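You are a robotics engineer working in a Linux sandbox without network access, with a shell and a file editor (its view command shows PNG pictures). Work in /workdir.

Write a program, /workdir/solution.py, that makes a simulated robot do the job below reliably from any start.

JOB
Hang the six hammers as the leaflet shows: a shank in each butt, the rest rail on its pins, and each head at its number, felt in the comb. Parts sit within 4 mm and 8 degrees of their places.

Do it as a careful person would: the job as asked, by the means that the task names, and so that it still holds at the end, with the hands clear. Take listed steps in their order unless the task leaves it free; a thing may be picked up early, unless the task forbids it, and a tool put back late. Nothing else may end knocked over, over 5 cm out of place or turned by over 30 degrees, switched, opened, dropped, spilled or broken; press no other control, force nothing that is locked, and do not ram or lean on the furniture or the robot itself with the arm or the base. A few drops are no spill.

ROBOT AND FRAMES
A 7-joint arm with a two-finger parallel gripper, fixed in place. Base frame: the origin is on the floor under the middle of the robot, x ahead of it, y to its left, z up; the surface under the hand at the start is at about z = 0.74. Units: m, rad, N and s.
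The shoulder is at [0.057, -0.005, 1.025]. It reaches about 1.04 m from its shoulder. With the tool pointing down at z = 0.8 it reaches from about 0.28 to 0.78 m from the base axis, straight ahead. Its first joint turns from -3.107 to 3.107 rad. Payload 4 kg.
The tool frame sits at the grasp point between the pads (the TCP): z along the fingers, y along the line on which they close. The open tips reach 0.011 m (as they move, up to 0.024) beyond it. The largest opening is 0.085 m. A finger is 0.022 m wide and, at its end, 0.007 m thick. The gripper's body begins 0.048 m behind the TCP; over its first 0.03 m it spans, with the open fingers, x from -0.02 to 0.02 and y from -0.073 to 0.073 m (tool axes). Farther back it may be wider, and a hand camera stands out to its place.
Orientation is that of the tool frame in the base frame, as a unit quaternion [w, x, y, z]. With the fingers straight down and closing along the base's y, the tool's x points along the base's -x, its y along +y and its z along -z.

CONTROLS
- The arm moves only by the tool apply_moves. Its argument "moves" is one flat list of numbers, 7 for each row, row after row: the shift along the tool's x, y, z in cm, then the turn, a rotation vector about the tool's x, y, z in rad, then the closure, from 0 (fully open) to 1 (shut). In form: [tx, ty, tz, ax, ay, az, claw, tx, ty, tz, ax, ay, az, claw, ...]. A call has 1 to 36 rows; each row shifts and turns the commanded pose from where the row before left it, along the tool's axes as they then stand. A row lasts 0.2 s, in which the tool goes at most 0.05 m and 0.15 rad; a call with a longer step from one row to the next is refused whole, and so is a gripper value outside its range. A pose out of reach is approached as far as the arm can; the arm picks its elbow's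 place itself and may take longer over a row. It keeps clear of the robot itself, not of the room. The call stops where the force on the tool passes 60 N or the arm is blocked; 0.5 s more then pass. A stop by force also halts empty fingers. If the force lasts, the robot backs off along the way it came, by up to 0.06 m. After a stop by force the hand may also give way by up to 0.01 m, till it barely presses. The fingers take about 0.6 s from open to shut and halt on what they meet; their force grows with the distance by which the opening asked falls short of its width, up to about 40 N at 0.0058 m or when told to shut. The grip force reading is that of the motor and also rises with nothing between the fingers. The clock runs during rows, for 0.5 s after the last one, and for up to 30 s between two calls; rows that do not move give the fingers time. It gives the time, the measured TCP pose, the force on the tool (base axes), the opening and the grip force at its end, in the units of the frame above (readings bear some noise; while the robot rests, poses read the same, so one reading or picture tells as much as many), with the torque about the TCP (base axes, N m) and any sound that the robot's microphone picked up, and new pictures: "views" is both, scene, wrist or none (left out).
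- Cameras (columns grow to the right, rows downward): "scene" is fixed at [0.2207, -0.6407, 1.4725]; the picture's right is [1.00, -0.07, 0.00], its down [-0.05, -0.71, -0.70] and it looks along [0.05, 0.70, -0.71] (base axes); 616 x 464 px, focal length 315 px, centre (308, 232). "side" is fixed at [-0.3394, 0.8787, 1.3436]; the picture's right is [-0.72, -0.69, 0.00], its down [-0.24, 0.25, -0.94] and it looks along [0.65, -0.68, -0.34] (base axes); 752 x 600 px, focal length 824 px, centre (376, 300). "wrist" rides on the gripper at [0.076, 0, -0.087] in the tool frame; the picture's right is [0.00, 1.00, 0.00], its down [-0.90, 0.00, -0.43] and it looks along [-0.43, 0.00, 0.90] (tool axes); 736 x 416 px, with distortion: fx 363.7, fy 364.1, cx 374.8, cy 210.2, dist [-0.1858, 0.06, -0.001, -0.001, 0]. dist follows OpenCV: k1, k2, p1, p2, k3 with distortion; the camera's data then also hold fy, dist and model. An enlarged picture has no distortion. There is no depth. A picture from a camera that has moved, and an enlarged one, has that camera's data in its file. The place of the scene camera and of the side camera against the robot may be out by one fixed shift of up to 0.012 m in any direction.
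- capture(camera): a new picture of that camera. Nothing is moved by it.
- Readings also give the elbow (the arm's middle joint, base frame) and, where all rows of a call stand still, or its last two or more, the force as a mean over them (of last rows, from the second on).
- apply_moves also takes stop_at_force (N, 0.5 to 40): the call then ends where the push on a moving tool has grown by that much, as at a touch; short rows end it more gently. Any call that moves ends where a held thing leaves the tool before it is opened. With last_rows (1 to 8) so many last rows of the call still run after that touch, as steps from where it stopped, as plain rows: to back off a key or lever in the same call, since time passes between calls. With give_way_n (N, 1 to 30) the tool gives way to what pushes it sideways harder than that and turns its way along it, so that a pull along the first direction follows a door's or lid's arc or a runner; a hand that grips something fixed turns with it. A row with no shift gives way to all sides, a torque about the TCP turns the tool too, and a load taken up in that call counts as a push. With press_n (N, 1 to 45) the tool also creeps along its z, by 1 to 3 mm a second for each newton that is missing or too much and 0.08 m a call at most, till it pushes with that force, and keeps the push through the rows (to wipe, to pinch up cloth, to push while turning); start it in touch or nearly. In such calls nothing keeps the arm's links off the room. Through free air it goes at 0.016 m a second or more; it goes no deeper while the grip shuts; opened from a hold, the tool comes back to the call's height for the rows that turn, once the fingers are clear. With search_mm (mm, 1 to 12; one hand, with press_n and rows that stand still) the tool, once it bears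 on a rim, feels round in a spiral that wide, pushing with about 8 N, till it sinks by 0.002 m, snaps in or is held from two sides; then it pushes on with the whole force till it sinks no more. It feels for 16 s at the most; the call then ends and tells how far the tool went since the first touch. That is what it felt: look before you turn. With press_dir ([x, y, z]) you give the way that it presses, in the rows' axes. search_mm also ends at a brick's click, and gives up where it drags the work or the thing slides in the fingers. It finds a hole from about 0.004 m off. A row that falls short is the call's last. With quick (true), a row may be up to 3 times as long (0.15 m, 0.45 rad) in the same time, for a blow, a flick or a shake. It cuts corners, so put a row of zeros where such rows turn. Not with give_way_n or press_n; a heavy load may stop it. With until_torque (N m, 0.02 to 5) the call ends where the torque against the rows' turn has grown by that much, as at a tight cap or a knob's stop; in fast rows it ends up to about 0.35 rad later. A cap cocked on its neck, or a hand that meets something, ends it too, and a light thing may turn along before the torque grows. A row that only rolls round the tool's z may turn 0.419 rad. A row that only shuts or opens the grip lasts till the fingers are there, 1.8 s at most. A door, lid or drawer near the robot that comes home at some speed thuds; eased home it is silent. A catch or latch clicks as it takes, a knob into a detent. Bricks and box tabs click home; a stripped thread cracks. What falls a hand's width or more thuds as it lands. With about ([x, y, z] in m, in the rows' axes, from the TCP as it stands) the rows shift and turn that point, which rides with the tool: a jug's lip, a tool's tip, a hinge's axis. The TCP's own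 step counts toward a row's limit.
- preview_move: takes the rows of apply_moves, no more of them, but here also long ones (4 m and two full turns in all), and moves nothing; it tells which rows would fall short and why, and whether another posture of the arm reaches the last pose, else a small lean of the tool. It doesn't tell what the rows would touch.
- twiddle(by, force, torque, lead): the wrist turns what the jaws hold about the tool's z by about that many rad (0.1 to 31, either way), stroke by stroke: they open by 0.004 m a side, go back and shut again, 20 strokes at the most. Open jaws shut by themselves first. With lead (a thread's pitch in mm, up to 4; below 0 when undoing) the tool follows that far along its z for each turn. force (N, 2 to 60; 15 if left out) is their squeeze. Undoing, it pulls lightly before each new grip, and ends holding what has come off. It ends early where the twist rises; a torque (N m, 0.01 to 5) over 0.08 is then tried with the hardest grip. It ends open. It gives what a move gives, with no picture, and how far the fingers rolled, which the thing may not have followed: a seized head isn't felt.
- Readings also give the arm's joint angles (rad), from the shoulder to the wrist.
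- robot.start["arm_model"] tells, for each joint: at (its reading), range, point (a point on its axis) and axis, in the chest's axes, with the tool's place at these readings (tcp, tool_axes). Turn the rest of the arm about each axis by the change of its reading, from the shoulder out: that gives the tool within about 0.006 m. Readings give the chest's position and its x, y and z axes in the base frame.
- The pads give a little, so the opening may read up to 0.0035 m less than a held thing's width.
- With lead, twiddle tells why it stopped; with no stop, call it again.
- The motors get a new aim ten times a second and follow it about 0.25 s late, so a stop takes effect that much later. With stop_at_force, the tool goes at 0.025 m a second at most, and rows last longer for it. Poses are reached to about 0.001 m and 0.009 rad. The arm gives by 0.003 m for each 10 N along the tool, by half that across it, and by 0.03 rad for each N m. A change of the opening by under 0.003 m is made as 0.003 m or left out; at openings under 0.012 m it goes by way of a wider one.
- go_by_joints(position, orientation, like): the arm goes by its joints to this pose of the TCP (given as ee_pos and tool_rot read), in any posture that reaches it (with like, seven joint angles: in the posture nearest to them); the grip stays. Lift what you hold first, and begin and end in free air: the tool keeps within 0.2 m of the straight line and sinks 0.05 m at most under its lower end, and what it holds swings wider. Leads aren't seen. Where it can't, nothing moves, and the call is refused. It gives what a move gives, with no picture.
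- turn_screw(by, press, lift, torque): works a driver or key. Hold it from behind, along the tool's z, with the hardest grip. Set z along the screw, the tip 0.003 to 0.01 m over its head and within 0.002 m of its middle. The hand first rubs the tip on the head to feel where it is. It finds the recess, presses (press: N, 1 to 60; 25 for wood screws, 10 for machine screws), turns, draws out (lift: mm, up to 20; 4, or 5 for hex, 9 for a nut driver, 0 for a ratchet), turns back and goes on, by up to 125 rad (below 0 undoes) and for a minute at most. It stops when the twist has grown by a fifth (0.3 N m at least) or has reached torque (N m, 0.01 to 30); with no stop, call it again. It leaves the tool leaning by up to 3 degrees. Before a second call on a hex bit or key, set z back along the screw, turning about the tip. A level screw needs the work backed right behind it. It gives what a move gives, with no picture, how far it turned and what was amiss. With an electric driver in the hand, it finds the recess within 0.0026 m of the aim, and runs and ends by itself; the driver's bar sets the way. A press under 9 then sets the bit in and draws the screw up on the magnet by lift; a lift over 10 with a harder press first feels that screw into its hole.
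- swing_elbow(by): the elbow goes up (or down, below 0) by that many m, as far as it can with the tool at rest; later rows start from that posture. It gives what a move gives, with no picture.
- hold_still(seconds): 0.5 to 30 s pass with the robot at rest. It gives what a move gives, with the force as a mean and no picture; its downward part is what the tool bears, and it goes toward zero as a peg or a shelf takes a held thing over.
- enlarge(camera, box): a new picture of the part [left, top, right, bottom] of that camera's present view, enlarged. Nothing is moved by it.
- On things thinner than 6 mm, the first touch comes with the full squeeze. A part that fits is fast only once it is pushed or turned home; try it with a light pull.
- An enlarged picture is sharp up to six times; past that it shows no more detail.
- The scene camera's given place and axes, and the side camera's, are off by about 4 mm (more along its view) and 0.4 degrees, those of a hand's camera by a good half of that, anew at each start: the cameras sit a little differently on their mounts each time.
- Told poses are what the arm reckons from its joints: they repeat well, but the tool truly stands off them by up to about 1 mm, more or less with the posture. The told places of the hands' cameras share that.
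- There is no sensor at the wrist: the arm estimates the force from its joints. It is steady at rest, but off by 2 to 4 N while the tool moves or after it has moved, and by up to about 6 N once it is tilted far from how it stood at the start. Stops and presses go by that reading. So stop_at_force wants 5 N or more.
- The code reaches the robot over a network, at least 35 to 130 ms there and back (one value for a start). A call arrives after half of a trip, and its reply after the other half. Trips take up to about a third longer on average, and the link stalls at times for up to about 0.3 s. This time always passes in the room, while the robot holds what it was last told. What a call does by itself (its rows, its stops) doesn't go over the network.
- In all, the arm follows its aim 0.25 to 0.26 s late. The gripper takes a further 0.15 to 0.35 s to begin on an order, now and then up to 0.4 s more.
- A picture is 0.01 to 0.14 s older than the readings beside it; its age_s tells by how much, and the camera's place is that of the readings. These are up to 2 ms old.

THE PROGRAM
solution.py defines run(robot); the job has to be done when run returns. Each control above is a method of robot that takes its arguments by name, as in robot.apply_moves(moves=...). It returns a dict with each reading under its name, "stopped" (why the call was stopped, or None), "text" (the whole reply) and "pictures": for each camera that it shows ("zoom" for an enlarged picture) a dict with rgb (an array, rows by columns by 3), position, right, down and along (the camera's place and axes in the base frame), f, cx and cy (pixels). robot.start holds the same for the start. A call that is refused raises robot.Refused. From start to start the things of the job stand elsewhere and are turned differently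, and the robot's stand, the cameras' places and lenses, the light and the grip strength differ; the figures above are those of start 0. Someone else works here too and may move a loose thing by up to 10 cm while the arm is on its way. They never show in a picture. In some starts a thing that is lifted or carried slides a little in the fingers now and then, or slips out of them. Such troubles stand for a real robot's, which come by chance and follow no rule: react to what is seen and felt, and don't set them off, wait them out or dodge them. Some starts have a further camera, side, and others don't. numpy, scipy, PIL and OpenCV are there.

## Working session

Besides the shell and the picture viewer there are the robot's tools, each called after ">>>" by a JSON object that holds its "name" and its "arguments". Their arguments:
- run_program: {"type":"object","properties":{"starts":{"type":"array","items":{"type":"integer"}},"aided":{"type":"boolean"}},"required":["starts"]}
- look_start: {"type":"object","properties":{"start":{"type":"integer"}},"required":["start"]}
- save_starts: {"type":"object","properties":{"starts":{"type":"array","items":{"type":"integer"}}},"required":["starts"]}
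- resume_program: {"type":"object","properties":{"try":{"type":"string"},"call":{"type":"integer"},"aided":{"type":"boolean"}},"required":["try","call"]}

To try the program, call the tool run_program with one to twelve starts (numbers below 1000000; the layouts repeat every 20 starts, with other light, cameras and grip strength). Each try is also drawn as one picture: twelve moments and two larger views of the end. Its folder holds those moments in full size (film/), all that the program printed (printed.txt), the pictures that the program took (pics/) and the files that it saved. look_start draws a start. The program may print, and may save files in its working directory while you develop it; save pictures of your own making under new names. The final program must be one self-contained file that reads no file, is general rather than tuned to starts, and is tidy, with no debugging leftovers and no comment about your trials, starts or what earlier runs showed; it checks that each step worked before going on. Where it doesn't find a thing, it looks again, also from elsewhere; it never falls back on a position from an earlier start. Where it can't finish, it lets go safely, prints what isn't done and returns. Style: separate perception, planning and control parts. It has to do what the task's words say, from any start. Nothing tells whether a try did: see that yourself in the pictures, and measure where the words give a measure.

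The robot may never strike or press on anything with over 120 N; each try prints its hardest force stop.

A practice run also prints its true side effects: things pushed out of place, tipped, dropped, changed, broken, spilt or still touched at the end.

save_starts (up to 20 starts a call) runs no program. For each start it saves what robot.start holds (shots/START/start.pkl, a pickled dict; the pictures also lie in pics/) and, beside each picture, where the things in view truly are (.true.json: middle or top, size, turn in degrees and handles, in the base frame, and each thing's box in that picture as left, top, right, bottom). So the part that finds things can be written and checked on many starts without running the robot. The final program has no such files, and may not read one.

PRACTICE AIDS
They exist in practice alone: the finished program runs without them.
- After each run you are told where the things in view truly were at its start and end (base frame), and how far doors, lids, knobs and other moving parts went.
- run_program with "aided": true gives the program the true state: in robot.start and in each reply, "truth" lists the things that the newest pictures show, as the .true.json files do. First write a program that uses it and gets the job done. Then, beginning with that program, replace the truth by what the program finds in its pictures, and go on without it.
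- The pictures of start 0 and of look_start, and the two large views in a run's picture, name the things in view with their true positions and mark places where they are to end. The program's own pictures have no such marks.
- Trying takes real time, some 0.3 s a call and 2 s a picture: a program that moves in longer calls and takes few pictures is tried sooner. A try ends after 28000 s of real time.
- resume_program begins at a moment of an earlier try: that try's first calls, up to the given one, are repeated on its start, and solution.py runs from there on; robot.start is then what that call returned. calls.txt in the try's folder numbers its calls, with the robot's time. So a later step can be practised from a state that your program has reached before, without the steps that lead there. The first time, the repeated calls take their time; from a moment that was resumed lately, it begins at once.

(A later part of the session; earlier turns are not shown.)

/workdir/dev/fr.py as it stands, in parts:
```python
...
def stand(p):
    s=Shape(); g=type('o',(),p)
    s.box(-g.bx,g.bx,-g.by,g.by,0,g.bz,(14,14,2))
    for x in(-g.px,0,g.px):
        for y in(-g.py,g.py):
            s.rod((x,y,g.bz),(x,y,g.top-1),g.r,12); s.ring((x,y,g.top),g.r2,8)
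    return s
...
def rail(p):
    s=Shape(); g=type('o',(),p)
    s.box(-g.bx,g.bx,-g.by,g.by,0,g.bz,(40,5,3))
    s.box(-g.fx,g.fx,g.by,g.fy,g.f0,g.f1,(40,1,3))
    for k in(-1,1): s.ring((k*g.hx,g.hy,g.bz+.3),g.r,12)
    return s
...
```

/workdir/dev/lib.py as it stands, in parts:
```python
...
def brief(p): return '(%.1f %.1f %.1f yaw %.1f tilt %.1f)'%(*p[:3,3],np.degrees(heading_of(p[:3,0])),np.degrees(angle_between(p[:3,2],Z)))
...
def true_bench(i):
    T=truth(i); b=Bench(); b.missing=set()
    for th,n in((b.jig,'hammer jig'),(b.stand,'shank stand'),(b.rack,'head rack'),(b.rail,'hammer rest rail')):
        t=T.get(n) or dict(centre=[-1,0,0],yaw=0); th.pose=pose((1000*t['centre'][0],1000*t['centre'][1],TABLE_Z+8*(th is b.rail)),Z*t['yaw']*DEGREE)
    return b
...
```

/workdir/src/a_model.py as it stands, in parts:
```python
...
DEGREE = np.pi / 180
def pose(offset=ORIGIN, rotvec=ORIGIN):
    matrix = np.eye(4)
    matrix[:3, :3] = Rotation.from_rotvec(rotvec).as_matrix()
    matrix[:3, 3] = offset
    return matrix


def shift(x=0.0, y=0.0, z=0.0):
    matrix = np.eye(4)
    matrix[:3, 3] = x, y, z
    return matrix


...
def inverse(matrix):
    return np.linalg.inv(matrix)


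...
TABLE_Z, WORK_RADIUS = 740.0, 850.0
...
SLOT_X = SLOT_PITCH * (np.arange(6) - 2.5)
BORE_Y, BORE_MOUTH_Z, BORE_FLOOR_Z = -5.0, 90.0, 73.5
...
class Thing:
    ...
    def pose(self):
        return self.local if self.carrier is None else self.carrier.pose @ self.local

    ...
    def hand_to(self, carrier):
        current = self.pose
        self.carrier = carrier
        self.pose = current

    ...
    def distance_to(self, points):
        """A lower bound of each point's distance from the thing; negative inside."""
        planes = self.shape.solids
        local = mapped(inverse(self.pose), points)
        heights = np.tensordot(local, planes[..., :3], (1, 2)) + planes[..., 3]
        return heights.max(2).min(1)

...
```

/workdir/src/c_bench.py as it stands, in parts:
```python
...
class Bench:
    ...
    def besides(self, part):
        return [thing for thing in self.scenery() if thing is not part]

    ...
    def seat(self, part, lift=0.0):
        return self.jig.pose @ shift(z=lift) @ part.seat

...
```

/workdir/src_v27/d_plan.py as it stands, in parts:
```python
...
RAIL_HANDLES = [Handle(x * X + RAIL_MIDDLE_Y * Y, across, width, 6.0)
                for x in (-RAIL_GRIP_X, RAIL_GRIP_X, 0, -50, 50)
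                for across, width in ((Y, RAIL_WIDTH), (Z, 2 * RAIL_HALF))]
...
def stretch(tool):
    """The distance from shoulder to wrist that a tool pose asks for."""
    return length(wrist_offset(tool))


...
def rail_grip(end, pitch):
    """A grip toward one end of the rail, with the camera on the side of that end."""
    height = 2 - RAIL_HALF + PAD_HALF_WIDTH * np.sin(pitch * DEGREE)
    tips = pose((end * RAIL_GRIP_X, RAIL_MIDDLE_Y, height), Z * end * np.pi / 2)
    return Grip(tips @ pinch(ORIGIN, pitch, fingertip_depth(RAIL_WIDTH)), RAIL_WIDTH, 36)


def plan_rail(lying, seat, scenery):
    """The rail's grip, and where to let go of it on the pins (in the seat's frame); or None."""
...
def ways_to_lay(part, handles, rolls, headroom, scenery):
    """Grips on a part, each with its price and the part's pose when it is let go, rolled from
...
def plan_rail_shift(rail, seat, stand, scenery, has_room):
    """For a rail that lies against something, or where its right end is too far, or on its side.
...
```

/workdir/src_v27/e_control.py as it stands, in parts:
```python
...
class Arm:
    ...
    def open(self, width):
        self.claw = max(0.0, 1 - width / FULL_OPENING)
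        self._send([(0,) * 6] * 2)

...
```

```bash
cd /workdir && cat src/c_bench.py; cat dev/t26.py; cat dev/mkres.py; cat dev/lib.py
```

```text
# ---- What is known of the things on the table ----------------------------------------

# How far a pose may be out: three shifts and three turns.
STANDING_DOUBT = np.array([3, 3, 1.2, 0.004, 0.004, 0.015])
SPOTTED_DOUBT = np.array([7, 7, 1.5, 0.004, 0.004, 0.05])
CAMERA_DOUBT = np.array([9, 9, 9, 0.007, 0.007, 0.007])

# Shares of a model's visible edges that a picture bears out.
FAINT_FIT, FAIR_FIT, GOOD_FIT, SURE_FIT, CLEAR_FIT = 0.36, 0.42, 0.5, 0.55, 0.68

# How a part may shift in the fingers: slides (mm), swings (degrees), the doubt of a swing, and
# how much lower it may then hang (mm).
Play = collections.namedtuple("Play", "slides swings swing_doubt sag")
SHANK_PLAY = Play((0, 7, 14, 21, 28), (0,), 0.018, 20)
SLANTED_SHANK_PLAY = Play((0, 5), range(0, 41, 8), 0.06, 20)
PLUMB_SHANK_PLAY = Play((0, 7, 14), (0,), 0.006, 20)
HEAD_PLAY = Play((0, 6, 12), range(0, 89, 8), 0.06, 64)
RAIL_PLAY = Play((0, 5), range(0, 21, 4), 0.03, 45)


class Part(Thing):
    """A thing that belongs on the jig."""

    def __init__(self, name, shape, play, local=None, carrier=None, held_shape=None):
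        super().__init__(name, shape, local, carrier)
        self.play, self.free_shape, self.held_shape = play, shape, held_shape or shape
        self.seat = None  # its pose on the jig, in the jig's frame
        self.source = Thing("spot", None, self.local, carrier)  # where it was last picked up

    @property
    def spine(self):
        return self.pose @ self.free_shape.spine

    def hand_to(self, carrier, held=False):
        super().hand_to(carrier)
        self.shape = self.held_shape if held else self.free_shape


class Bench:
    """The things of the job and their poses, kept up to date from pictures."""

    def __init__(self):
        self.jig = Thing("jig", jig_shape())
        self.stand = Thing("shank stand", stand_shape())
        self.rack = Thing("head rack", rack_shape())
        self.rail = Part("the rail", rail_shape(), RAIL_PLAY)
        self.shanks = [Part("shank", shank_shape(), SHANK_PLAY, shift(x, y, STAND_FLOOR_Z),
                            self.stand, held_shank_shape()) for x, y in STAND_HOLES]
        self.heads = [Part("head", head_shape(3), HEAD_PLAY, shift(x, RACK_PEG_Y, RACK_HEAD_Z),
                           self.rack) for x in SLOT_X]
        self.rail.seat = shift(0, PIN_Y, CHEEK_TOP_Z + RAIL_HALF)
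        self.holders = [self.jig, self.stand, self.rack]
        self.everything = [*self.holders, self.rail, *self.shanks, *self.heads]
        self.missing = {*self.holders, self.rail}
        self.obstacles = []  # felt on the way to a part; the first may have been chance
        self.table = self.scene_camera = None

    def scenery(self):
        """The things whose places are known."""
        return [thing for thing in self.everything + self.obstacles[1:]
                if thing not in self.missing and thing.carrier not in self.missing]

    def besides(self, part):
        return [thing for thing in self.scenery() if thing is not part]

    def load_of(self, thing):
        return [part for part in self.everything if part.carrier is thing]

    def gap(self, thing, where):
        """The distance of a thing at this pose from the others; negative if they overlap."""
        points = thing.at(where).points()
        gaps = [other.distance_to(points).min() for other in self.besides(thing)]
        return min(gaps, default=np.inf)

    def fit_standing(self, thing, where, view, doubt):
        """Fit a thing near a pose on the table; a stand or rack is known by its load, too."""
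        things = [thing] if thing is self.jig else [thing, *self.load_of(thing)]
        kept, thing.pose = thing.pose, where
        result = fit(things, [view], self.scenery() + self.load_of(thing), doubt)
        thing.pose = kept
        return result

    def fit_in_row(self, thing, where, view, doubt):
        """The same, minding that jig and rack also fit fairly well when they are one slot off."""
        fits = [self.fit_standing(thing, where, view, doubt)]
        where, share = fits[0]
        if thing in (self.jig, self.rack) and 0.25 < share < CLEAR_FIT:
            fits += [self.fit_standing(thing, where @ shift(x), view, doubt / 2)
                     for x in both(SLOT_PITCH)]
        return max(fits, key=lambda result: result[1] + 0.06 * (result is fits[0]))

    def track(self, thing, view, least=FAIR_FIT, wary=True):
        """Refine the pose of a thing that stands on the table; False if it is not there."""
        fitter = self.fit_in_row if wary else self.fit_standing
        where, share = fitter(thing, thing.pose, view, STANDING_DOUBT)
        if share >= least:
            thing.pose = where
        return share >= least

    def guesses(self, thing, view):
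        """Poses at which a wide view may show a thing that stands on the table, the best first."""
        if self.table is None:
            self.table = table_tone(view)
        fits, lift = [], shift(z=RAIL_HALF * (thing is self.rail))
        for place, score in likely_places(thing.shape, view, self.table, 3):
            for flip in (0, np.pi) if score > 0.45 else ():
                guess = place @ turn(Z, flip) @ lift
                fits.append(self.fit_in_row(thing, guess, view, SPOTTED_DOUBT))
        fits.sort(key=lambda result: -result[1])
        return [where for where, share in fits if share > 0.33 and self.gap(thing, where) > -4][:2]

    def register(self, view):
        """Correct the pose of the scene camera by the jig; False if that does not show."""
        jig, doubt = self.jig, CAMERA_DOUBT
        if self.scene_camera is not None:
            view.camera, doubt = self.scene_camera, doubt / 3
        seen, share = self.fit_in_row(jig, jig.pose, view, doubt)
        view.camera = jig.pose @ inverse(seen) @ view.camera
        self.scene_camera = view.camera if share >= GOOD_FIT else None
        return share >= GOOD_FIT

    def measure(self, part, views, doubt, about=ORIGIN):
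        """Refine the pose of a part that has a little play; False if it is not there."""
        where, share = fit([part], views, self.scenery(), doubt, part.pose @ shift(*about), 0.15)
        if share >= 0.25:
            part.pose = where
        return share >= (FAINT_FIT if part in self.shanks else SURE_FIT)

    def fit_hold(self, part, views):
        """Fit a held part, also as its weight may have shifted it in the fingers."""
        pads, scenery, play = part.carrier.pose @ shift(z=9), self.besides(part), part.play
        across, middle = pads[:3, 1], pads[:3, 3]
        down = unit(across * across[2] - Z)
        swing_axis = across * np.sign(np.cross(Z, part.spine[:3, 3] - middle) @ across)
        doubt = (0.3, 0.25, 0.4, 0.005, 0.3 * play.swing_doubt, 0.005)
        where, share = fit([part], views, scenery, doubt, pads, 0.15)
        fits = [(where, share + 0.03)]
        for slide, swing in itertools.product(play.slides, play.swings):
            moved = shift(*slide * down) @ turn(swing_axis, swing * DEGREE, middle)
            shifted, far = part.at(moved @ part.pose), bool(slide or swing)
            if not far or (fits[0][1] < 0.8 and shifted.distance_to([middle])[0] < 8):
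                doubt = (0.8, 0.25, 2.5, 0.005, play.swing_doubt, 0.005)
                where, share = fit([shifted], views, scenery, doubt, moved @ pads, 0.15)
                fits.append((where, share - 0.08 * far))
        return max(fits, key=lambda result: result[1])[0]

    def measure_hold(self, part, views):
        """Find how a part sits in the fingers; a large shift is followed up step by step."""
        for _ in range(4):
            before = part.points()
            part.pose = self.fit_hold(part, views)
            if length(part.points() - before).max() < 3:
                break

    def rests(self, part, where):
        """Whether a part at this pose would touch the table or a known thing."""
        return min(part.at(where).points()[:, 2].min() - TABLE_Z, self.gap(part, where)) < 5

    def fit_loose(self, part, guess, views, colours):
        """Fit a loose part near a guess, whatever side is up: its pose, and a score of it."""
        spine, scenery = part.shape.spine, self.besides(part)
        swing = 8 / np.ptp(part.shape.edges[:, :3], axis=0).max()
        fits = []
        for roll in np.arange(1 if part in self.shanks else 8) * np.pi / 4:
            frame = guess @ spine @ turn(X, roll)
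            fits.append(fit([part.at(frame @ inverse(spine))], views, scenery,
                            (4, 2.5, 2.5, 0.22, swing, swing), frame))
        where, share = max(fits, key=lambda result: result[1] + 0.3 * colours.score_at(result[0]))
        return where, share * (colours.score_at(where) > 0.2 and self.rests(part, where))

    def loose_guesses(self, part, views, near, known):
        """Poses at which wide views may show a loose part, the best first: known ones, and
        others near a point."""
        colours = ColourEvidence(part.shape, views, self.table, self.besides(part))
        guesses = known + colours.likely_poses(near, 60 if part in self.shanks else 6)
        fits = [self.fit_loose(part, guess, views, colours) for guess in guesses]
        fits = [(where, share) for where, share in fits if share > FAINT_FIT]
        fits.sort(key=lambda result: length(result[0][:2, 3] - near[:2]) / 1500 - result[1])
        return [where for where, _ in fits[:3]]

    def pin_down(self, part, views):
        """Measure a loose part in close views, right side up; False if it is not there."""
        colours = ColourEvidence(part.shape, views, self.table, self.besides(part))
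        where, share = self.fit_loose(part, part.pose, views, colours)
        if part in self.heads:
            where = number_side_up(views, where, self.besides(part))
        elif where[2, 2] < 0:
            where = where @ turn(Y, np.pi, part.shape.spine[:3, 3])
        if part is self.rail and abs(where[2, 0]) < 0.025:
            roll = np.rint(heading_of(where[2, [2, 1]]) / (np.pi / 2)) * np.pi / 2
            where = pose(where[:3, 3], Z * heading_of(where[:3, 0])) @ turn(X, roll)
        height = part.at(where).points()[:, 2].min() - TABLE_Z
        part.pose = shift(z=-height * (height < 4)) @ where
        return share >= GOOD_FIT

    def room_in(self, view, part):
        """A test: does the view show bare table round these points of the part, and nothing
        unknown under these points of the hand?"""
        table = colour_maps(view, self.table)["table"]
        around = 25 * np.array([ORIGIN, X, -X, Y, -Y])

        def look_under(points):
            points = points * (1, 1, 0) + TABLE_Z * Z
            bare = view.sample(view.project(points[None]), table)[0] > 0.5
            bare |= part.hides(points, view.eye) | (part.distance_to(points) < 15)
            return bare, view.shows(points, self.besides(part))

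        def test(part_points, hand_points):
            bare, shown = look_under((part_points[::5, None] + around).reshape(-1, 3))
            if (bare & shown).mean() < 0.98:
                return False
            bare, shown = look_under(hand_points[hand_points[:, 2] < TABLE_Z + 100][::5])
            return (bare | ~shown).mean() > 0.9

        return test

    def number_shanks(self):
        """Give the shanks their butts, the nearest to the robot first."""
        self.shanks.sort(key=lambda shank: length(shank.pose[:2, 3]))
        for number, (shank, x) in enumerate(zip(self.shanks, SLOT_X), 1):
            shank.name, shank.seat = f"shank {number}", shift(x, BORE_Y, BORE_FLOOR_Z)

    def number_heads(self, view):
        """Read the numbers and sort the heads by them; False if they cannot be read."""
        numbers, likeness = read_numbers(view, [head.pose for head in self.heads])
        if likeness < 0.4:
            return False
        for head, number in zip(self.heads, numbers):
            head.name, head.seat = f"head {number}", shift(SLOT_X[number - 1], BORE_Y, HUNG_HEAD_Z)
            head.shape = head.free_shape = head_shape(number)
            head.held_shape = held_head_shape(number)
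        self.heads.sort(key=lambda head: head.name)
        return True

    def face_rail(self, view):
        """Settle which side of the lying rail bears the green cloth; False if neither shows it."""
        green, scores = colour_maps(view, self.table)["green"], []
        xs, ys = np.meshgrid(np.linspace(-95, 95, 40), np.linspace(7, 15, 9))
        strip = np.dstack([xs, ys, np.full(xs.shape, 5.0)])
        options = [self.rail.pose @ turn(Z, flip) for flip in (0, np.pi)]
        for where in options:
            scores.append(view.sample(view.project(mapped(where, strip)), green).max(0).mean())
        self.rail.pose = options[int(np.argmax(scores))]
        return max(scores) > 0.3 + min(scores) and self.track(self.rail, view)

    def seat(self, part, lift=0.0):
        return self.jig.pose @ shift(z=lift) @ part.seat

    def is_home(self, part):
        """Whether a part was last seen at its place on the jig."""
        seat = self.seat(part) @ part.free_shape.spine
        offset = part.spine[:3, 3] - seat[:3, 3]
        tilt = max(angle_between(part.spine[:3, 0], seat[:3, 0]),
                   angle_between(part.pose[:3, 2], Z))
        return (part not in self.missing and length(offset) < 4 and abs(offset[2]) < 3
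                and tilt < 6 * DEGREE)

import sys,os
exec(open('/workdir/dev/lib.py').read().replace('/workdir/src/','/workdir/%s/'%sys.argv[1]))
runs={int(d.split('start')[1])%20:os.path.basename(d) for d in sorted(glob.glob('/workdir/runs/0[23]*')) if os.path.exists(d+'/v008.pkl') and '== read_heads' in open(d+'/log.txt').read() and '== fetch_shank shank 1' in open(d+'/log.txt').read()}
for i in sorted(runs):
    import re; n=int(re.search(r'== fetch_shank.*?PIC (\d+)',open('/workdir/runs/'+runs[i]+'/log.txt').read(),re.S).group(1)); b=state(runs[i],n)[0]; out=[]
    for t in b.shanks+b.heads:
        k=int(t.name[-1]); t.seat=shift(SLOT_X[k-1],BORE_Y,HUNG_HEAD_Z if t in b.heads else BORE_FLOOR_Z)
    b.shanks.sort(key=lambda t:t.name); b.heads.sort(key=lambda t:t.name)
    for s in b.shanks:
        p=plan_standing_shank(s.pose,b.seat(s),b.besides(s)); out.append(None if p is None else round(np.degrees(lean_of(p[1].tool)))); s.hand_to(b.jig); s.local=s.seat
    for flip in (0,np.pi):
        b.rail.pose=b.rail.pose@turn(Z,flip); sc=b.besides(b.rail)
        p=plan_rail(b.rail.pose,b.seat(b.rail),sc); out.append('shift' if p is None else (round(p[0].tool[0,3]),round(np.degrees(lean_of(p[0].tool)))))
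        if p is None:
            p=plan_rail_shift(b.rail,b.seat(b.rail),b.stand,sc,lambda pts,hp: min(t.distance_to(pts*(1,1,0)+745*Z).min() for t in b.holders)>25); out.append(None if p is None else brief(p[1]@inverse(p[0].tool))[:22])
    b.rail.hand_to(b.jig); b.rail.local=b.rail.seat
    for h in b.heads:
        g=plan_head(h.pose,b.seat(h),b.besides(h)); out.append(None if g is None else (round(np.degrees(lean_of(g.tool))),round(mapped(g.tool,9*Z)[2]))); h.hand_to(b.jig); h.local=h.seat
    print(i,*[str(o).replace(' ','') for o in out])
# mkres.py RUN PIC experiment.py
import sys,glob,pickle,re
d=glob.glob('/workdir/runs/'+sys.argv[1])[-1]; n=int(sys.argv[2]); v=pickle.load(open('%s/v%03d.pkl'%(d,n),'rb')); del v['pic']
src=''.join(open(f).read() for f in sorted(glob.glob('/workdir/src/[a-z]_*.py')))
open('/workdir/solution.py','w').write(src+'\nSTATE=pickle.loads(%r)\n'%pickle.dumps(v)+open('/workdir/dev/x_resume.py').read()+open(sys.argv[3]).read())
print(d, re.search(r'^PIC %d .*'%n,open(d+'/log.txt').read(),re.M).group(0))
import pickle, json, glob, time, sys
for _f in sorted(glob.glob('/workdir/src/[a-y]_*.py')): exec(compile(open(_f).read(), _f, 'exec'))
np.set_printoptions(precision=2, suppress=True, linewidth=170)
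def tool_of(v):
    q=v['tool_rot']; return pose(1000*np.array(v['ee_pos']), Rotation.from_quat([*q[1:],q[0]]).as_rotvec())
def load(f, corr=np.eye(4)):
    v=pickle.load(open(f,'rb')); t=tool_of(v)
    w=View(v, told_camera(v)@corr, [Thing('hand',gripper_shape(round(v['opening']*1000)),t)]); w.tool=t; w.rgb=v['rgb']; w.opening=v['opening']*1000
    return w
def truth(i):
    T={}
    for c in ('scene','wrist','side'):
        for t in json.load(open(f'/workdir/shots/{i}/pics/000_{c}.true.json'))['things']: T[t['name']]=t
    return T
def brief(p): return '(%.1f %.1f %.1f yaw %.1f tilt %.1f)'%(*p[:3,3],np.degrees(heading_of(p[:3,0])),np.degrees(angle_between(p[:3,2],Z)))
def overlay(view, things, scenery=(), k=1):
    im=np.ascontiguousarray(view.image.clip(0,255).astype(np.uint8)[...,::-1]); im=cv2.resize(im,None,fx=k,fy=k)
    o=Outline(things,view,[s for s in scenery if s not in things])
    for u in o.pixels: cv2.circle(im,tuple(int(round((c+.5)*k*16-8)) for c in u),16,(255,0,255),-1,cv2.LINE_AA,4)
    return im[::-1,::-1]
def grid(ims,cols,out='/tmp/a.png'):
    ims=list(ims)
    while len(ims)%cols: ims.append(ims[0]*0)
    cv2.imwrite(out,np.vstack([np.hstack(ims[i:i+cols]) for i in range(0,len(ims),cols)]))
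def true_bench(i):
    T=truth(i); b=Bench(); b.missing=set()
    for th,n in((b.jig,'hammer jig'),(b.stand,'shank stand'),(b.rack,'head rack'),(b.rail,'hammer rest rail')):
        t=T.get(n) or dict(centre=[-1,0,0],yaw=0); th.pose=pose((1000*t['centre'][0],1000*t['centre'][1],TABLE_Z+8*(th is b.rail)),Z*t['yaw']*DEGREE)
    return b
def dec(p):
    p=dict(p); p['rgb']=cv2.imdecode(p['rgb'],1); return p
def state(run,n):
    d=glob.glob('/workdir/runs/'+run)[-1]; v=pickle.load(open('%s/v%03d.pkl'%(d,n),'rb')); b=Bench(); b.missing=set(); b.table=v['table']
    hand=Thing('hand',gripper_shape(round(v['opening'])),v['tool']); held=None; C={'hand':hand,None:None,**{t.name:t for t in b.everything[:4]}}
    for t,(nm,p,c,m) in zip(b.everything,v['things']):
        t.name=nm; t.carrier=C[c]; t.pose=p
        if nm.startswith('head ') and nm[-1].isdigit(): t.shape=t.free_shape=head_shape(int(nm[-1]))
        if c=='hand': held=t
        if m: b.missing.add(t)
    w=View(dec(v['pic']),v['camera'],[hand]); s=None
    import os
    if os.path.exists('%s/s%03d.pkl'%(d,n)):
        p=dec(pickle.load(open('%s/s%03d.pkl'%(d,n),'rb'))); s=View(p,told_camera(p),[hand,Thing("wrist",WRIST,v["tool"])],0.3)
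    T=pickle.load(open('%s/t%03d.pkl'%(d,n),'rb')) if os.path.exists('%s/t%03d.pkl'%(d,n)) else []
    return b,hand,held,w,s,T
```

```bash
cd /workdir && cp -r src src_v28 && cat > dev/t30.py <<'EOF'
exec(open('/workdir/dev/lib.py').read())
b=true_bench(17); b.stand.pose=pose((627,112,TABLE_Z),Z*-84*DEGREE)
for s,x in zip(b.shanks,SLOT_X): s.hand_to(b.jig); s.local=shift(x,BORE_Y,BORE_FLOOR_Z)
b.rail.pose=pose((806,-459,TABLE_Z+8),Z*18*DEGREE); sc=b.besides(b.rail)
print(plan_rail(b.rail.pose,b.seat(b.rail),sc))
for e in (-1,1):
    print(e,[(p,round(stretch(shift(z=25)@b.rail.pose@rail_grip(e,p).tool)),round(stretch(shift(z=23)@b.seat(b.rail)@rail_grip(e,p).tool))) for p in range(0,41,10)])
ways=sorted(ways_to_lay(b.rail,RAIL_HANDLES,(0,),-0.5,sc),key=lambda w:w[0]); print(len(ways))
for p,g,r in ways[:10]: print(round(p,1),brief(g.tool),round(stretch(b.rail.pose@g.tool)))
t=time.time()
p=plan_rail_shift(b.rail,b.seat(b.rail),b.stand,sc,lambda pts,hp: min(t.distance_to(pts*(1,1,0)+745*Z).min() for t in b.holders)>25); print(None if p is None else brief(p[1]@inverse(p[0].tool)),time.time()-t)
EOF
python dev/t30.py; sed -n 255,307p runs/037_start617/calls.txt | awk '{printf "%s %s %s | ",$1,$2,$4}'; echo; ls runs/037_start617/pics | grep png | tail -22 | tr '\n' ' '; cat dev/pm.py
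```

```text
(Grip(tool=array([[  -0.77,   -0.  ,    0.64, -114.4 ],
       [  -0.  ,    1.  ,    0.  ,    1.9 ],
       [  -0.64,    0.  ,   -0.77,   19.43],
       [   0.  ,    0.  ,    0.  ,    1.  ]]), width=19.7, opening=36), array([[1., 0., 0., 0.],
       [0., 1., 0., 0.],
       [0., 0., 1., 7.],
       [0., 0., 0., 1.]]))
-1 [(0, 817, 680), (10, 785, 674), (20, 756, 670), (30, 731, 669), (40, 712, 670)]
1 [(0, 945, 732), (10, 986, 755), (20, 1027, 779), (30, 1067, 803), (40, 1104, 825)]
6
11.5 (-108.2 1.9 18.7 yaw 0.0 tilt 135.0) 708
11.5 (-108.2 1.9 18.7 yaw -180.0 tilt 135.0) 708
12.6 (-112.3 1.9 16.8 yaw 0.0 tilt 125.0) 700
14.0 (-63.3 1.9 16.8 yaw 0.0 tilt 125.0) 716
18.1 (-59.2 1.9 18.7 yaw -180.0 tilt 135.0) 727
18.1 (-59.2 1.9 18.7 yaw 0.0 tilt 135.0) 727
(740.0 -400.0 747.0 yaw 0.0 tilt 0.0) 0.2555818557739258
255 403.2 capture | 256 405.0 apply_moves | 257 405.0 capture | 258 424.3 apply_moves | 259 426.2 apply_moves | 260 426.3 enlarge | 261 427.8 apply_moves | 262 427.9 enlarge | 263 435.8 apply_moves | 264 438.8 apply_moves | 265 438.9 enlarge | 266 442.6 apply_moves | 267 450.3 apply_moves | 268 453.3 apply_moves | 269 453.4 capture | 270 454.6 apply_moves | 271 456.7 apply_moves | 272 458.4 apply_moves | 273 458.5 capture | 274 459.5 apply_moves | 275 461.0 apply_moves | 276 461.9 apply_moves | 277 463.7 apply_moves | 278 464.6 apply_moves | 279 466.2 apply_moves | 280 469.5 apply_moves | 281 469.6 capture | 282 469.6 enlarge | 283 469.9 enlarge | 284 470.0 enlarge | 285 474.1 apply_moves | 286 474.1 capture | 287 481.9 apply_moves | 288 485.6 apply_moves | 289 485.6 capture | 290 487.2 apply_moves | 291 487.2 capture | 292 508.9 apply_moves | 293 510.8 apply_moves | 294 510.9 enlarge | 295 512.4 apply_moves | 296 512.5 enlarge | 297 520.5 apply_moves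 | 298 523.4 apply_moves | 299 523.5 enlarge | 300 527.0 apply_moves | 301 534.8 apply_moves | 302 537.7 apply_moves | 303 537.8 capture | 304 545.6 apply_moves | 305 548.0 apply_moves | 306 548.0 capture | 307 549.3 apply_moves | 
285_zoom.png 286_zoom.png 289_wrist.png 292_wrist.png 294_wrist.png 298_zoom.png 300_zoom.png 303_zoom.png 308_wrist.png 312_wrist.png 320_wrist.png 321_zoom.png 322_zoom.png 323_zoom.png 326_wrist.png 329_wrist.png 331_wrist.png 335_zoom.png 337_zoom.png 340_zoom.png 345_wrist.png 348_wrist.png import sys,cv2,numpy as np,glob
# pm.py run cols width n n n
run=sorted(glob.glob('/workdir/runs/'+sys.argv[1]))[-1]; cols=int(sys.argv[2]); w=int(sys.argv[3]); ims=[]
for n in sys.argv[4:]:
    f=glob.glob('%s/pics/%03d_*.png'%(run,int(n)))[0]; im=cv2.imread(f)
    if im.shape[1]==736: im=im[::-1,::-1]
    im=cv2.resize(im,(w,int(w*416/736)),interpolation=cv2.INTER_AREA); cv2.putText(im,n,(3,16),0,.6,(0,255,255),2); ims.append(im)
while len(ims)%cols: ims.append(ims[0]*0)
cv2.imwrite('/tmp/a.png',np.vstack([np.hstack(ims[i:i+cols]) for i in range(0,len(ims),cols)]))
```

```bash
cd /workdir && ls runs/037_start617/pics | grep png | tail -45 | tr '\n' ' '; echo; sed -n 225,256p runs/037_start617/calls.txt | awk '{printf "%s %s %s | ",$1,$2,$4}'; python dev/pm.py 037_start617 3 620 292 294 303 308 312 320 321 322 323 340 345 348
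```

```text
220_zoom.png 223_zoom.png 224_zoom.png 226_zoom.png 227_zoom.png 231_zoom.png 232_zoom.png 237_wrist.png 243_wrist.png 247_wrist.png 248_zoom.png 249_zoom.png 250_zoom.png 252_wrist.png 256_wrist.png 258_wrist.png 262_zoom.png 264_zoom.png 267_zoom.png 272_wrist.png 276_wrist.png 283_wrist.png 284_zoom.png 285_zoom.png 286_zoom.png 289_wrist.png 292_wrist.png 294_wrist.png 298_zoom.png 300_zoom.png 303_zoom.png 308_wrist.png 312_wrist.png 320_wrist.png 321_zoom.png 322_zoom.png 323_zoom.png 326_wrist.png 329_wrist.png 331_wrist.png 335_zoom.png 337_zoom.png 340_zoom.png 345_wrist.png 348_wrist.png 
225 344.0 apply_moves | 226 345.9 apply_moves | 227 346.0 enlarge | 228 347.6 apply_moves | 229 347.6 enlarge | 230 355.4 apply_moves | 231 358.4 apply_moves | 232 358.5 enlarge | 233 362.0 apply_moves | 234 369.7 apply_moves | 235 372.7 apply_moves | 236 372.7 capture | 237 373.8 apply_moves | 238 376.0 apply_moves | 239 377.6 apply_moves | 240 377.7 capture | 241 378.7 apply_moves | 242 380.2 apply_moves | 243 381.2 apply_moves | 244 383.1 apply_moves | 245 384.9 apply_moves | 246 388.1 apply_moves | 247 388.2 capture | 248 388.2 enlarge | 249 388.6 enlarge | 250 388.8 enlarge | 251 392.4 apply_moves | 252 392.4 capture | 253 400.2 apply_moves | 254 403.2 apply_moves | 255 403.2 capture | 256 405.0 apply_moves | 
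```

View /tmp/a.png

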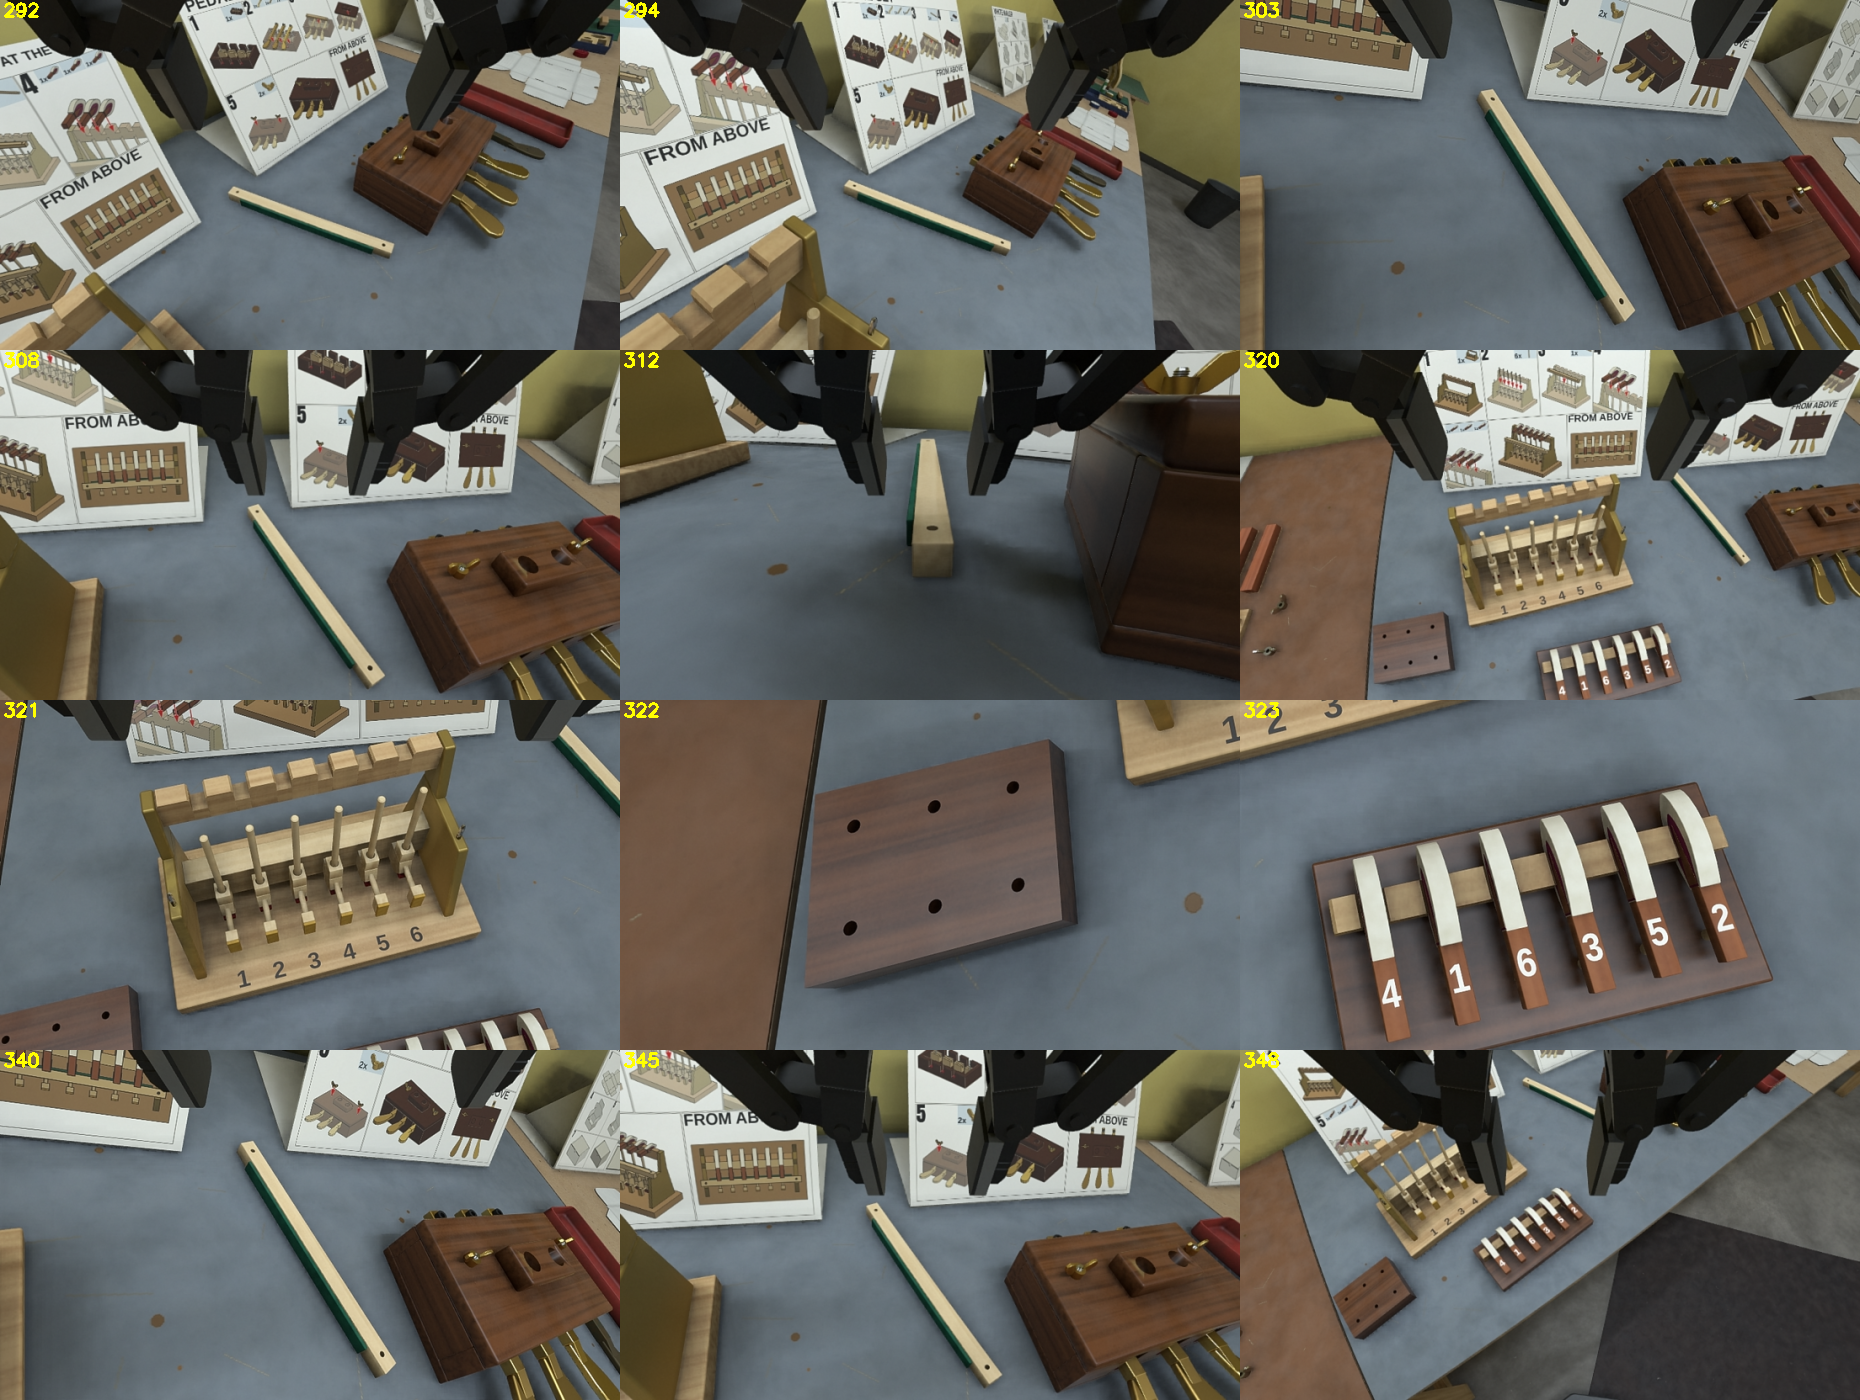

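```bash
cd /workdir && cat src/e_control.py; cat src/z_debug.py; cat dev/x_resume.py; ls dev/x_*
```

```text
# ======================================================================================
# Control
# ======================================================================================

FAST, BRISK, SLOW, CREEP = 45.0, 20.0, 5.0, 2.0  # mm in each row of 0.2 s
TOUCH, LIGHT_TOUCH = 12.0, 8.0  # N


class Setback(Exception):
    """A step did not work out; it may be tried again."""


class Lost(Setback):
    """The part at hand is not where it should be."""


class DeadEnd(Setback):
    """The part at hand is out of sight or out of reach; trying again will not help."""


class Arm:
    """Moves the hand, works the gripper and takes wrist pictures."""

    def __init__(self, robot):
        self.robot = robot
        self.hand = Thing("hand", None)
        self.held, self.claw, self.grip_width = None, 0.0, 0.0
        self._note(robot.start)
        self.mount = inverse(self.pose) @ told_camera(robot.start["pictures"]["wrist"])

    @property
    def pose(self):
        return self.hand.pose

    def _note(self, reply):
        w, x, y, z = reply["tool_rot"]
        self.hand.pose = pose(1000 * np.array(reply["ee_pos"]),
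                              Rotation.from_quat([x, y, z, w]).as_rotvec())
        self.opening = float(np.clip(1000 * reply["opening"], 0, FULL_OPENING))
        self.hand.shape = gripper_shape(round(self.opening))
        self.joints, self.elbow = reply["joint angles"], 1000 * np.array(reply["elbow"])

    def _send(self, rows, **options):
        """Run the rows; False if the robot cut them short."""
        for first in range(0, len(rows), 36):
            moves = [float(value) for row in rows[first:first + 36] for value in (*row, self.claw)]
            reply = self.robot.apply_moves(moves=moves, views="none", **options)
            self._note(reply)
            if self.held is not None and self.opening < self.grip_width - 3:
                raise Lost(f"{self.release(None).name} slipped out of the fingers")
            if reply["stopped"]:
                return False
        return True

    def follow(self, poses, guard=None):
        """Pass through closely spaced poses; with guard (N), only until something is touched."""
        steps = [inverse(a) @ b for a, b in zip([self.pose, *poses], poses)]
        rows = [(*step[:3, 3] / 10, *rotvec_of(step)) for step in steps] + [(0,) * 6]
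        return self._send(rows, **({} if guard is None else {"stop_at_force": guard}))

    def move(self, goal, step=BRISK, guard=None, pivot=ORIGIN):
        return self.follow(between(self.pose, goal, pivot, step), guard)

    def nudge(self, offset, step=SLOW, guard=None):
        return self.move(shift(*offset) @ self.pose, step, guard)

    def settle(self, goal, step=SLOW, guard=None, tolerance=0.65):
        """Move to a near goal and work off the error that the joints leave; False if the
        hand does not get there."""
        free = self.move(goal, step, guard)
        for _ in range(4):
            error = goal[:3, 3] - self.pose[:3, 3]
            if not free or max(length(error[:2]), abs(error[2]) / 2) < tolerance:
                break
            free = self.nudge(0.7 * error, SLOW, guard)
        return free and length(goal[:3, 3] - self.pose[:3, 3]) < 4

    def outline(self):
        """Points of the hand, and of what it holds should that slip, in the tool frame."""
        points = hand_points(np.eye(4), self.opening)
        if self.held is None:
            return points
        held = mapped(self.held.local, self.held.shape.edges[:, :3])
        return np.vstack([points, held, held + self.held.play.sag * Z])

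    def _cross_over(self, goal, pivot):
        """Rise to the safe height and go to above the goal; False if the arm gets tangled."""
        outline = self.outline()
        up, over = raised(self.pose, outline), raised(goal, outline)
        twist = feasible_twist(self.pose, goal, self.joints[6])
        twist += wrapped(twist_between(up, over) - twist)
        path = between(self.pose, up, pivot, FAST) + between(up, over, pivot, FAST, twist)
        if not self.follow(path):
            raise Setback("the arm was stopped on its way")
        return (max(abs(self.joints[2]), abs(self.joints[4])) < 2.2
                and elbow_swing(self.pose, self.elbow) < 1.0
                and length(rotvec_of(inverse(self.pose) @ over)) < 0.2)

    def _untangle(self, pivot):
        """Unwind joints that have turned against each other, in a pose that this hardly shifts."""
        goal = neutral(self.pose)
        self._cross_over(goal, pivot)
        self._note(self.robot.swing_elbow(by=0.4))
        x, y, z, w = Rotation.from_matrix(goal[:3, :3]).as_quat()
        like = [heading_of(wrist_offset(goal)), 0, 0, 2.1, 0, 0.15, heading_of(forearm(goal))]
        with contextlib.suppress(self.robot.Refused):
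            self._note(self.robot.go_by_joints(position=list(goal[:3, 3] / 1000),
                                               orientation=[w, x, y, z], like=like))

    def travel(self, goal):
        """Go to a pose in free air by way of the safe height."""
        pivot = ORIGIN if self.held is None else self.held.local[:3, 3]
        if not self._cross_over(goal, pivot):
            self._untangle(pivot)
            self._cross_over(goal, pivot)
        for step in (FAST, BRISK):
            error = inverse(self.pose) @ goal
            if length(error[:3, 3]) > 3 or length(rotvec_of(error)) > 0.02:
                if not self.move(goal, step, pivot=pivot):
                    raise Setback("the arm was stopped on its way")

    def open(self, width):
        self.claw = max(0.0, 1 - width / FULL_OPENING)
        self._send([(0,) * 6] * 2)

    def close(self):
        self.claw = 1.0
        self._send([(0,) * 6] * 2)

    def take(self, part):
        part.hand_to(self.hand, held=True)
        self.held, self.grip_width = part, self.opening

    def release(self, carrier):
        part, self.held = self.held, None
        part.hand_to(carrier)
        return part

    def _picture(self, name, camera, points, margin):
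        if points is None:
            return self.robot.capture(camera=name)["pictures"][name]
        whole = View(self.robot.start["pictures"][name], camera)
        pixels = whole.project(points).clip(0, whole.size)
        low, high = pixels.min(0) - margin, pixels.max(0) + margin
        half = whole.size / 2 * np.clip(((high - low) / whole.size).max(), 1 / 6, 1)
        centre = ((low + high) / 2).clip(half, whole.size - half)
        box = [float(value) for value in (*(centre - half), *(centre + half))]
        return self.robot.enlarge(camera=name, box=box)["pictures"]["zoom"]

    def look(self, points=None, margin=40):
        """A wrist picture: the whole of it, or enlarged to frame the points."""
        camera = self.pose @ self.mount
        return View(self._picture("wrist", camera, points, margin), camera, [self.hand])

    def look_from_aside(self, points):
        """A picture of the scene camera, enlarged to frame the points."""
        camera = told_camera(self.robot.start["pictures"]["scene"])
        picture = self._picture("scene", camera, points, 5)
        return View(picture, camera, hand_at(self.pose, self.opening), slack=0.3)

    def calibrate(self):
        """Find how the camera truly sits against the fingers."""
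        pads = Thing("pads", pads_shape(self.opening), self.pose)
        view = self.look(pads.points(), margin=12)
        view.blockers = []
        seen, share = fit([pads], [view], [], (1.8, 1.8, 1.8, 0.002, 0.002, 0.002), tolerance=0.08)
        if share > GOOD_FIT:
            self.mount = inverse(seen) @ view.camera
        return share > GOOD_FIT


# ---------------- development only
import pickle, traceback, os
np.set_printoptions(precision=1, suppress=True, linewidth=200)
class D: log=open('log.txt','w'); n=0; view=None; fits=[]; job=None; t=0; calls=0
def L(*a): print(*a,file=D.log,flush=True)
def flush():
    if D.view is None: return
    v=D.view; im=np.ascontiguousarray(v.rgb[...,::-1])
    for k,px in enumerate(D.fits):
        for u in px: cv2.circle(im,tuple(int(round(c*16)) for c in u),14,[(255,0,255),(0,255,0),(255,255,0),(0,0,255)][k%4],-1,cv2.LINE_AA,4)
    cv2.imwrite('o%03d.jpg'%D.n,im[::-1,::-1],[1,88]); D.view=None; D.fits=[]
_look=Arm.look; _vi=View.__init__
def vi(s,p,*a,**k): _vi(s,p,*a,**k); s.rgb=p['rgb']; s.pic=p
View.__init__=vi
def look(s,*a,**k):
    flush(); v=_look(s,*a,**k); D.n+=1; D.view=v; b=D.job.bench
    L('PIC',D.n,'f=%d'%v.focal[0],'t=%.0f'%D.t,'call',D.calls)
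    pic=dict(v.pic); pic['rgb']=cv2.imencode('.png',v.rgb)[1]
    pickle.dump(dict(pic=pic,camera=v.camera,tool=s.pose,opening=s.opening,table=b.table,things=[(t.name,t.pose,t.carrier.name if t.carrier else None,t in b.missing) for t in b.everything]),open('v%03d.pkl'%D.n,'wb'))
    pickle.dump(D.truth,open('t%03d.pkl'%D.n,'wb'))
    return v
Arm.look=look
_la=Arm.look_from_aside
def la(s,*a):
    v=_la(s,*a); p=dict(v.pic); p['rgb']=cv2.imencode('.png',p['rgb'])[1]; pickle.dump(p,open('s%03d.pkl'%D.n,'wb')); return v
Arm.look_from_aside=la
_fit=fit; D.quiet=0
def note(things,w,q,views,scenery,axes,tag='fit'):
    t=things[0]; a=t.pose if axes is None else axes; d=inverse(a)@w@inverse(t.pose)@a
    L('   %s %-6s q=%.2f'%(tag,t.name.rjust(6)[-6:] if t.name[:5]!='shank' or 'stand' in t.name else 'shank ',q),d[:3,3],np.degrees(rotvec_of(d)),len(views) if views[0].slack==0 else 'aside')
    if q>.25 and D.view in views: D.fits.append(Outline([x.at(w@inverse(t.pose)@x.pose) for x in things],D.view,[x for x in scenery if x not in things]).pixels)
def fit(things,views,scenery,doubt,axes=None,*a,**k):
    w,q=_fit(things,views,scenery,doubt,axes,*a,**k)
    if not D.quiet: note(things,w,q,views,scenery,axes)
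    return w,q
_mh=Bench.measure_hold
def mh(s,part,views):
    D.quiet=1; old=part.at(part.pose); _mh(s,part,views); q=_fit([part],views,s.besides(part),(.01,.01,.01,1e-4,1e-4,1e-4),None,.15)[1]; D.quiet=0; note([old],part.pose,q,views,s.besides(part),None,'hold'); true_est(part); return q
Bench.measure_hold=mh
def true_est(p):
    c=mapped(p.pose,{'s':(0,0,52.5),'h':(0,26.5,0),'t':(0,2,0)}[p.name[0]]); key={'s':'hammer shank','h':'felt hammer head','t':'hammer rest rail'}[p.name[0]]
    T=[t for t in D.truth if t['name']==key]
    if T:
        t=min(T,key=lambda t:length(1000*np.array(t['centre'])-c)); L('   TRUE-est',(1000*np.array(t['centre'])-c)@p.pose[:3,:3],'tilt',t['tilt'],'est %.1f'%np.degrees(angle_between(p.pose[:3,2],Z)))
def traced(cls,name):
    f=getattr(cls,name)
    def g(s,*a,**k):
        L('==',name,*[x if isinstance(x,(int,float,str)) else getattr(x,'name','') for x in a])
        try: return f(s,*a,**k)
        except Setback as e:
            if not hasattr(e,'told'): e.told=1; L('!! SETBACK',e); print('t=%.0f pic %d call %d setback: %s'%(D.t,D.n,D.calls,e))
            raise
    setattr(cls,name,g)
for _c in(Handler,Job):
  for _n in list(vars(_c)):
    if _n.startswith(('fetch','place','find','shift','let_go','read','search','lay','put','inspect','check_')): traced(_c,_n)
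D.truth=[]
_fl=Bench.fit_loose
def fl(s,part,guess,views,colours):
    D.quiet=1; w,q=_fl(s,part,guess,views,colours); D.quiet=0; 
    if q>.36: note([part.at(guess)],w,q,views,s.besides(part),None,'loose'); L('     colour %.2f at'%colours.score_at(w),(w@part.shape.spine)[:3,3],'tilt %.0f'%np.degrees(angle_between(w[:3,2],Z)))
    return w,q
Bench.fit_loose=fl
_pd=Bench.pin_down
def pd(s,part,views):
    r=_pd(s,part,views); L('   PINNED',r); true_est(part); return r
Bench.pin_down=pd
_ji=Job.__init__
def ji(s,r): D.job=s; _ji(s,r)
Job.__init__=ji
class Spy:
    def __init__(s,r): s.r=r; s.start=r.start; s.Refused=r.Refused
    def __getattr__(s,n):
        f=getattr(s.r,n)
        def g(**k):
            out=f(**k); D.calls+=1; D.t=out.get('time_s',D.t)
            if out.get('truth') and n in('capture','enlarge'):
                D.truth=out['truth']+[t for t in D.truth if k['camera']=='scene' and t not in out['truth']]
            if 'ee_pos' in out and n not in('capture','enlarge'):
                a=D.job.arm; q=out['tool_rot']; p=pose(1000*np.array(out['ee_pos']),Rotation.from_quat([*q[1:],q[0]]).as_rotvec()); ex=''
                if a.held is not None:
                    h=inverse(D.job.bench.jig.pose)@p@a.held.local; ex='held@jig %s %s'%(h[:3,3],np.degrees(rotvec_of(h)))
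                snd={x:y for x,y in out.items() if 'sound' in x and y}
                L('  mv' if n=='apply_moves' else '  '+n,len(k.get('moves',()))//7,'g' if 'stop_at_force' in k else ' ',p[:3,3],'F',np.array(out['ft_force']),'op %.1f'%(out['opening']*1e3),'S%.0f e%.1f q %s'%(stretch(p),elbow_swing(p,1000*np.array(out['elbow'])),' '.join('%.2f'%x for x in out['joint angles'])),ex,(out['stopped'] or '')[:40],snd or '')
            return out
        return g
_run=run
def run(robot):
    try: _run(Spy(robot))
    except Exception: print(traceback.format_exc()[-500:]); L(traceback.format_exc())
    flush(); print('end t=%.0f pics %d calls %d'%(D.t,D.n,D.calls))

DROPS=[]
def arm_drops(robot):
    rnd=np.random.default_rng(int(robot.start['pictures']['scene']['rgb'].sum())%100000)
    D.drops={('the rail' if k=='rail' else '%s %d'%(k,rnd.integers(1,7))):rnd.uniform(0,1) for k in DROPS}
    print('drops',{k:round(v,2) for k,v in D.drops.items()})
_fo=Arm.follow
def fo(s,poses,guard=None):
    if s.held is not None and s.held.name in D.drops and guard is None and len(poses)>4:
        k=int(D.drops.pop(s.held.name)*len(poses))
        _fo(s,poses[:k],None); L('DROP',s.held.name,s.held.spine[:3,3]); s.open(s.opening+10); s._send([(0,)*6]*4); s.close()
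    return _fo(s,poses,guard)
Arm.follow=fo
_run2=run
def run(robot): arm_drops(robot); _run2(robot)

def resumed(robot):
    s=dict(robot.hold_still(seconds=0.5)); s['pictures']={c:robot.capture(camera=c)['pictures'][c] for c in('wrist','scene')}
    r=Spy(robot); r.start=s; D.drops={}
    job=Job(r); b=job.bench; job.arm.mount=inverse(STATE['tool'])@STATE['camera']; b.table=STATE['table']; b.missing=set()
    job.arm.claw=1-job.arm.opening/FULL_OPENING
    C={None:None,**{t.name:t for t in b.everything[:4]}}
    for t,(nm,p,c,m) in zip(b.everything,STATE['things']):
        t.name=nm; t.carrier=C[c]; t.pose=p
        if m: b.missing.add(t)
        if nm[-1].isdigit():
            k=int(nm[-1])
            if nm[0]=='h': t.shape=t.free_shape=head_shape(k); t.held_shape=held_head_shape(k); t.seat=shift(SLOT_X[k-1],BORE_Y,HUNG_HEAD_Z)
            else: t.seat=shift(SLOT_X[k-1],BORE_Y,BORE_FLOOR_Z)
    b.shanks.sort(key=lambda t:t.name); b.heads.sort(key=lambda t:t.name)
    return job
def brief(p): return '(%.0f %.0f %.1f yaw %.0f up %s)'%(*p[:3,3],np.degrees(heading_of(p[:3,0])),p[2,:3].round(2))
def run(robot):
    try: experiment(resumed(robot))
    except Exception: print(traceback.format_exc()[-700:])
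    flush(); print('end t=%.0f pics %d calls %d'%(D.t,D.n,D.calls))
dev/x_306.py
dev/x_512.py
dev/x_drop.py
dev/x_elbow.py
dev/x_resume.py
dev/x_shanks.py
dev/x_wrist.py
```

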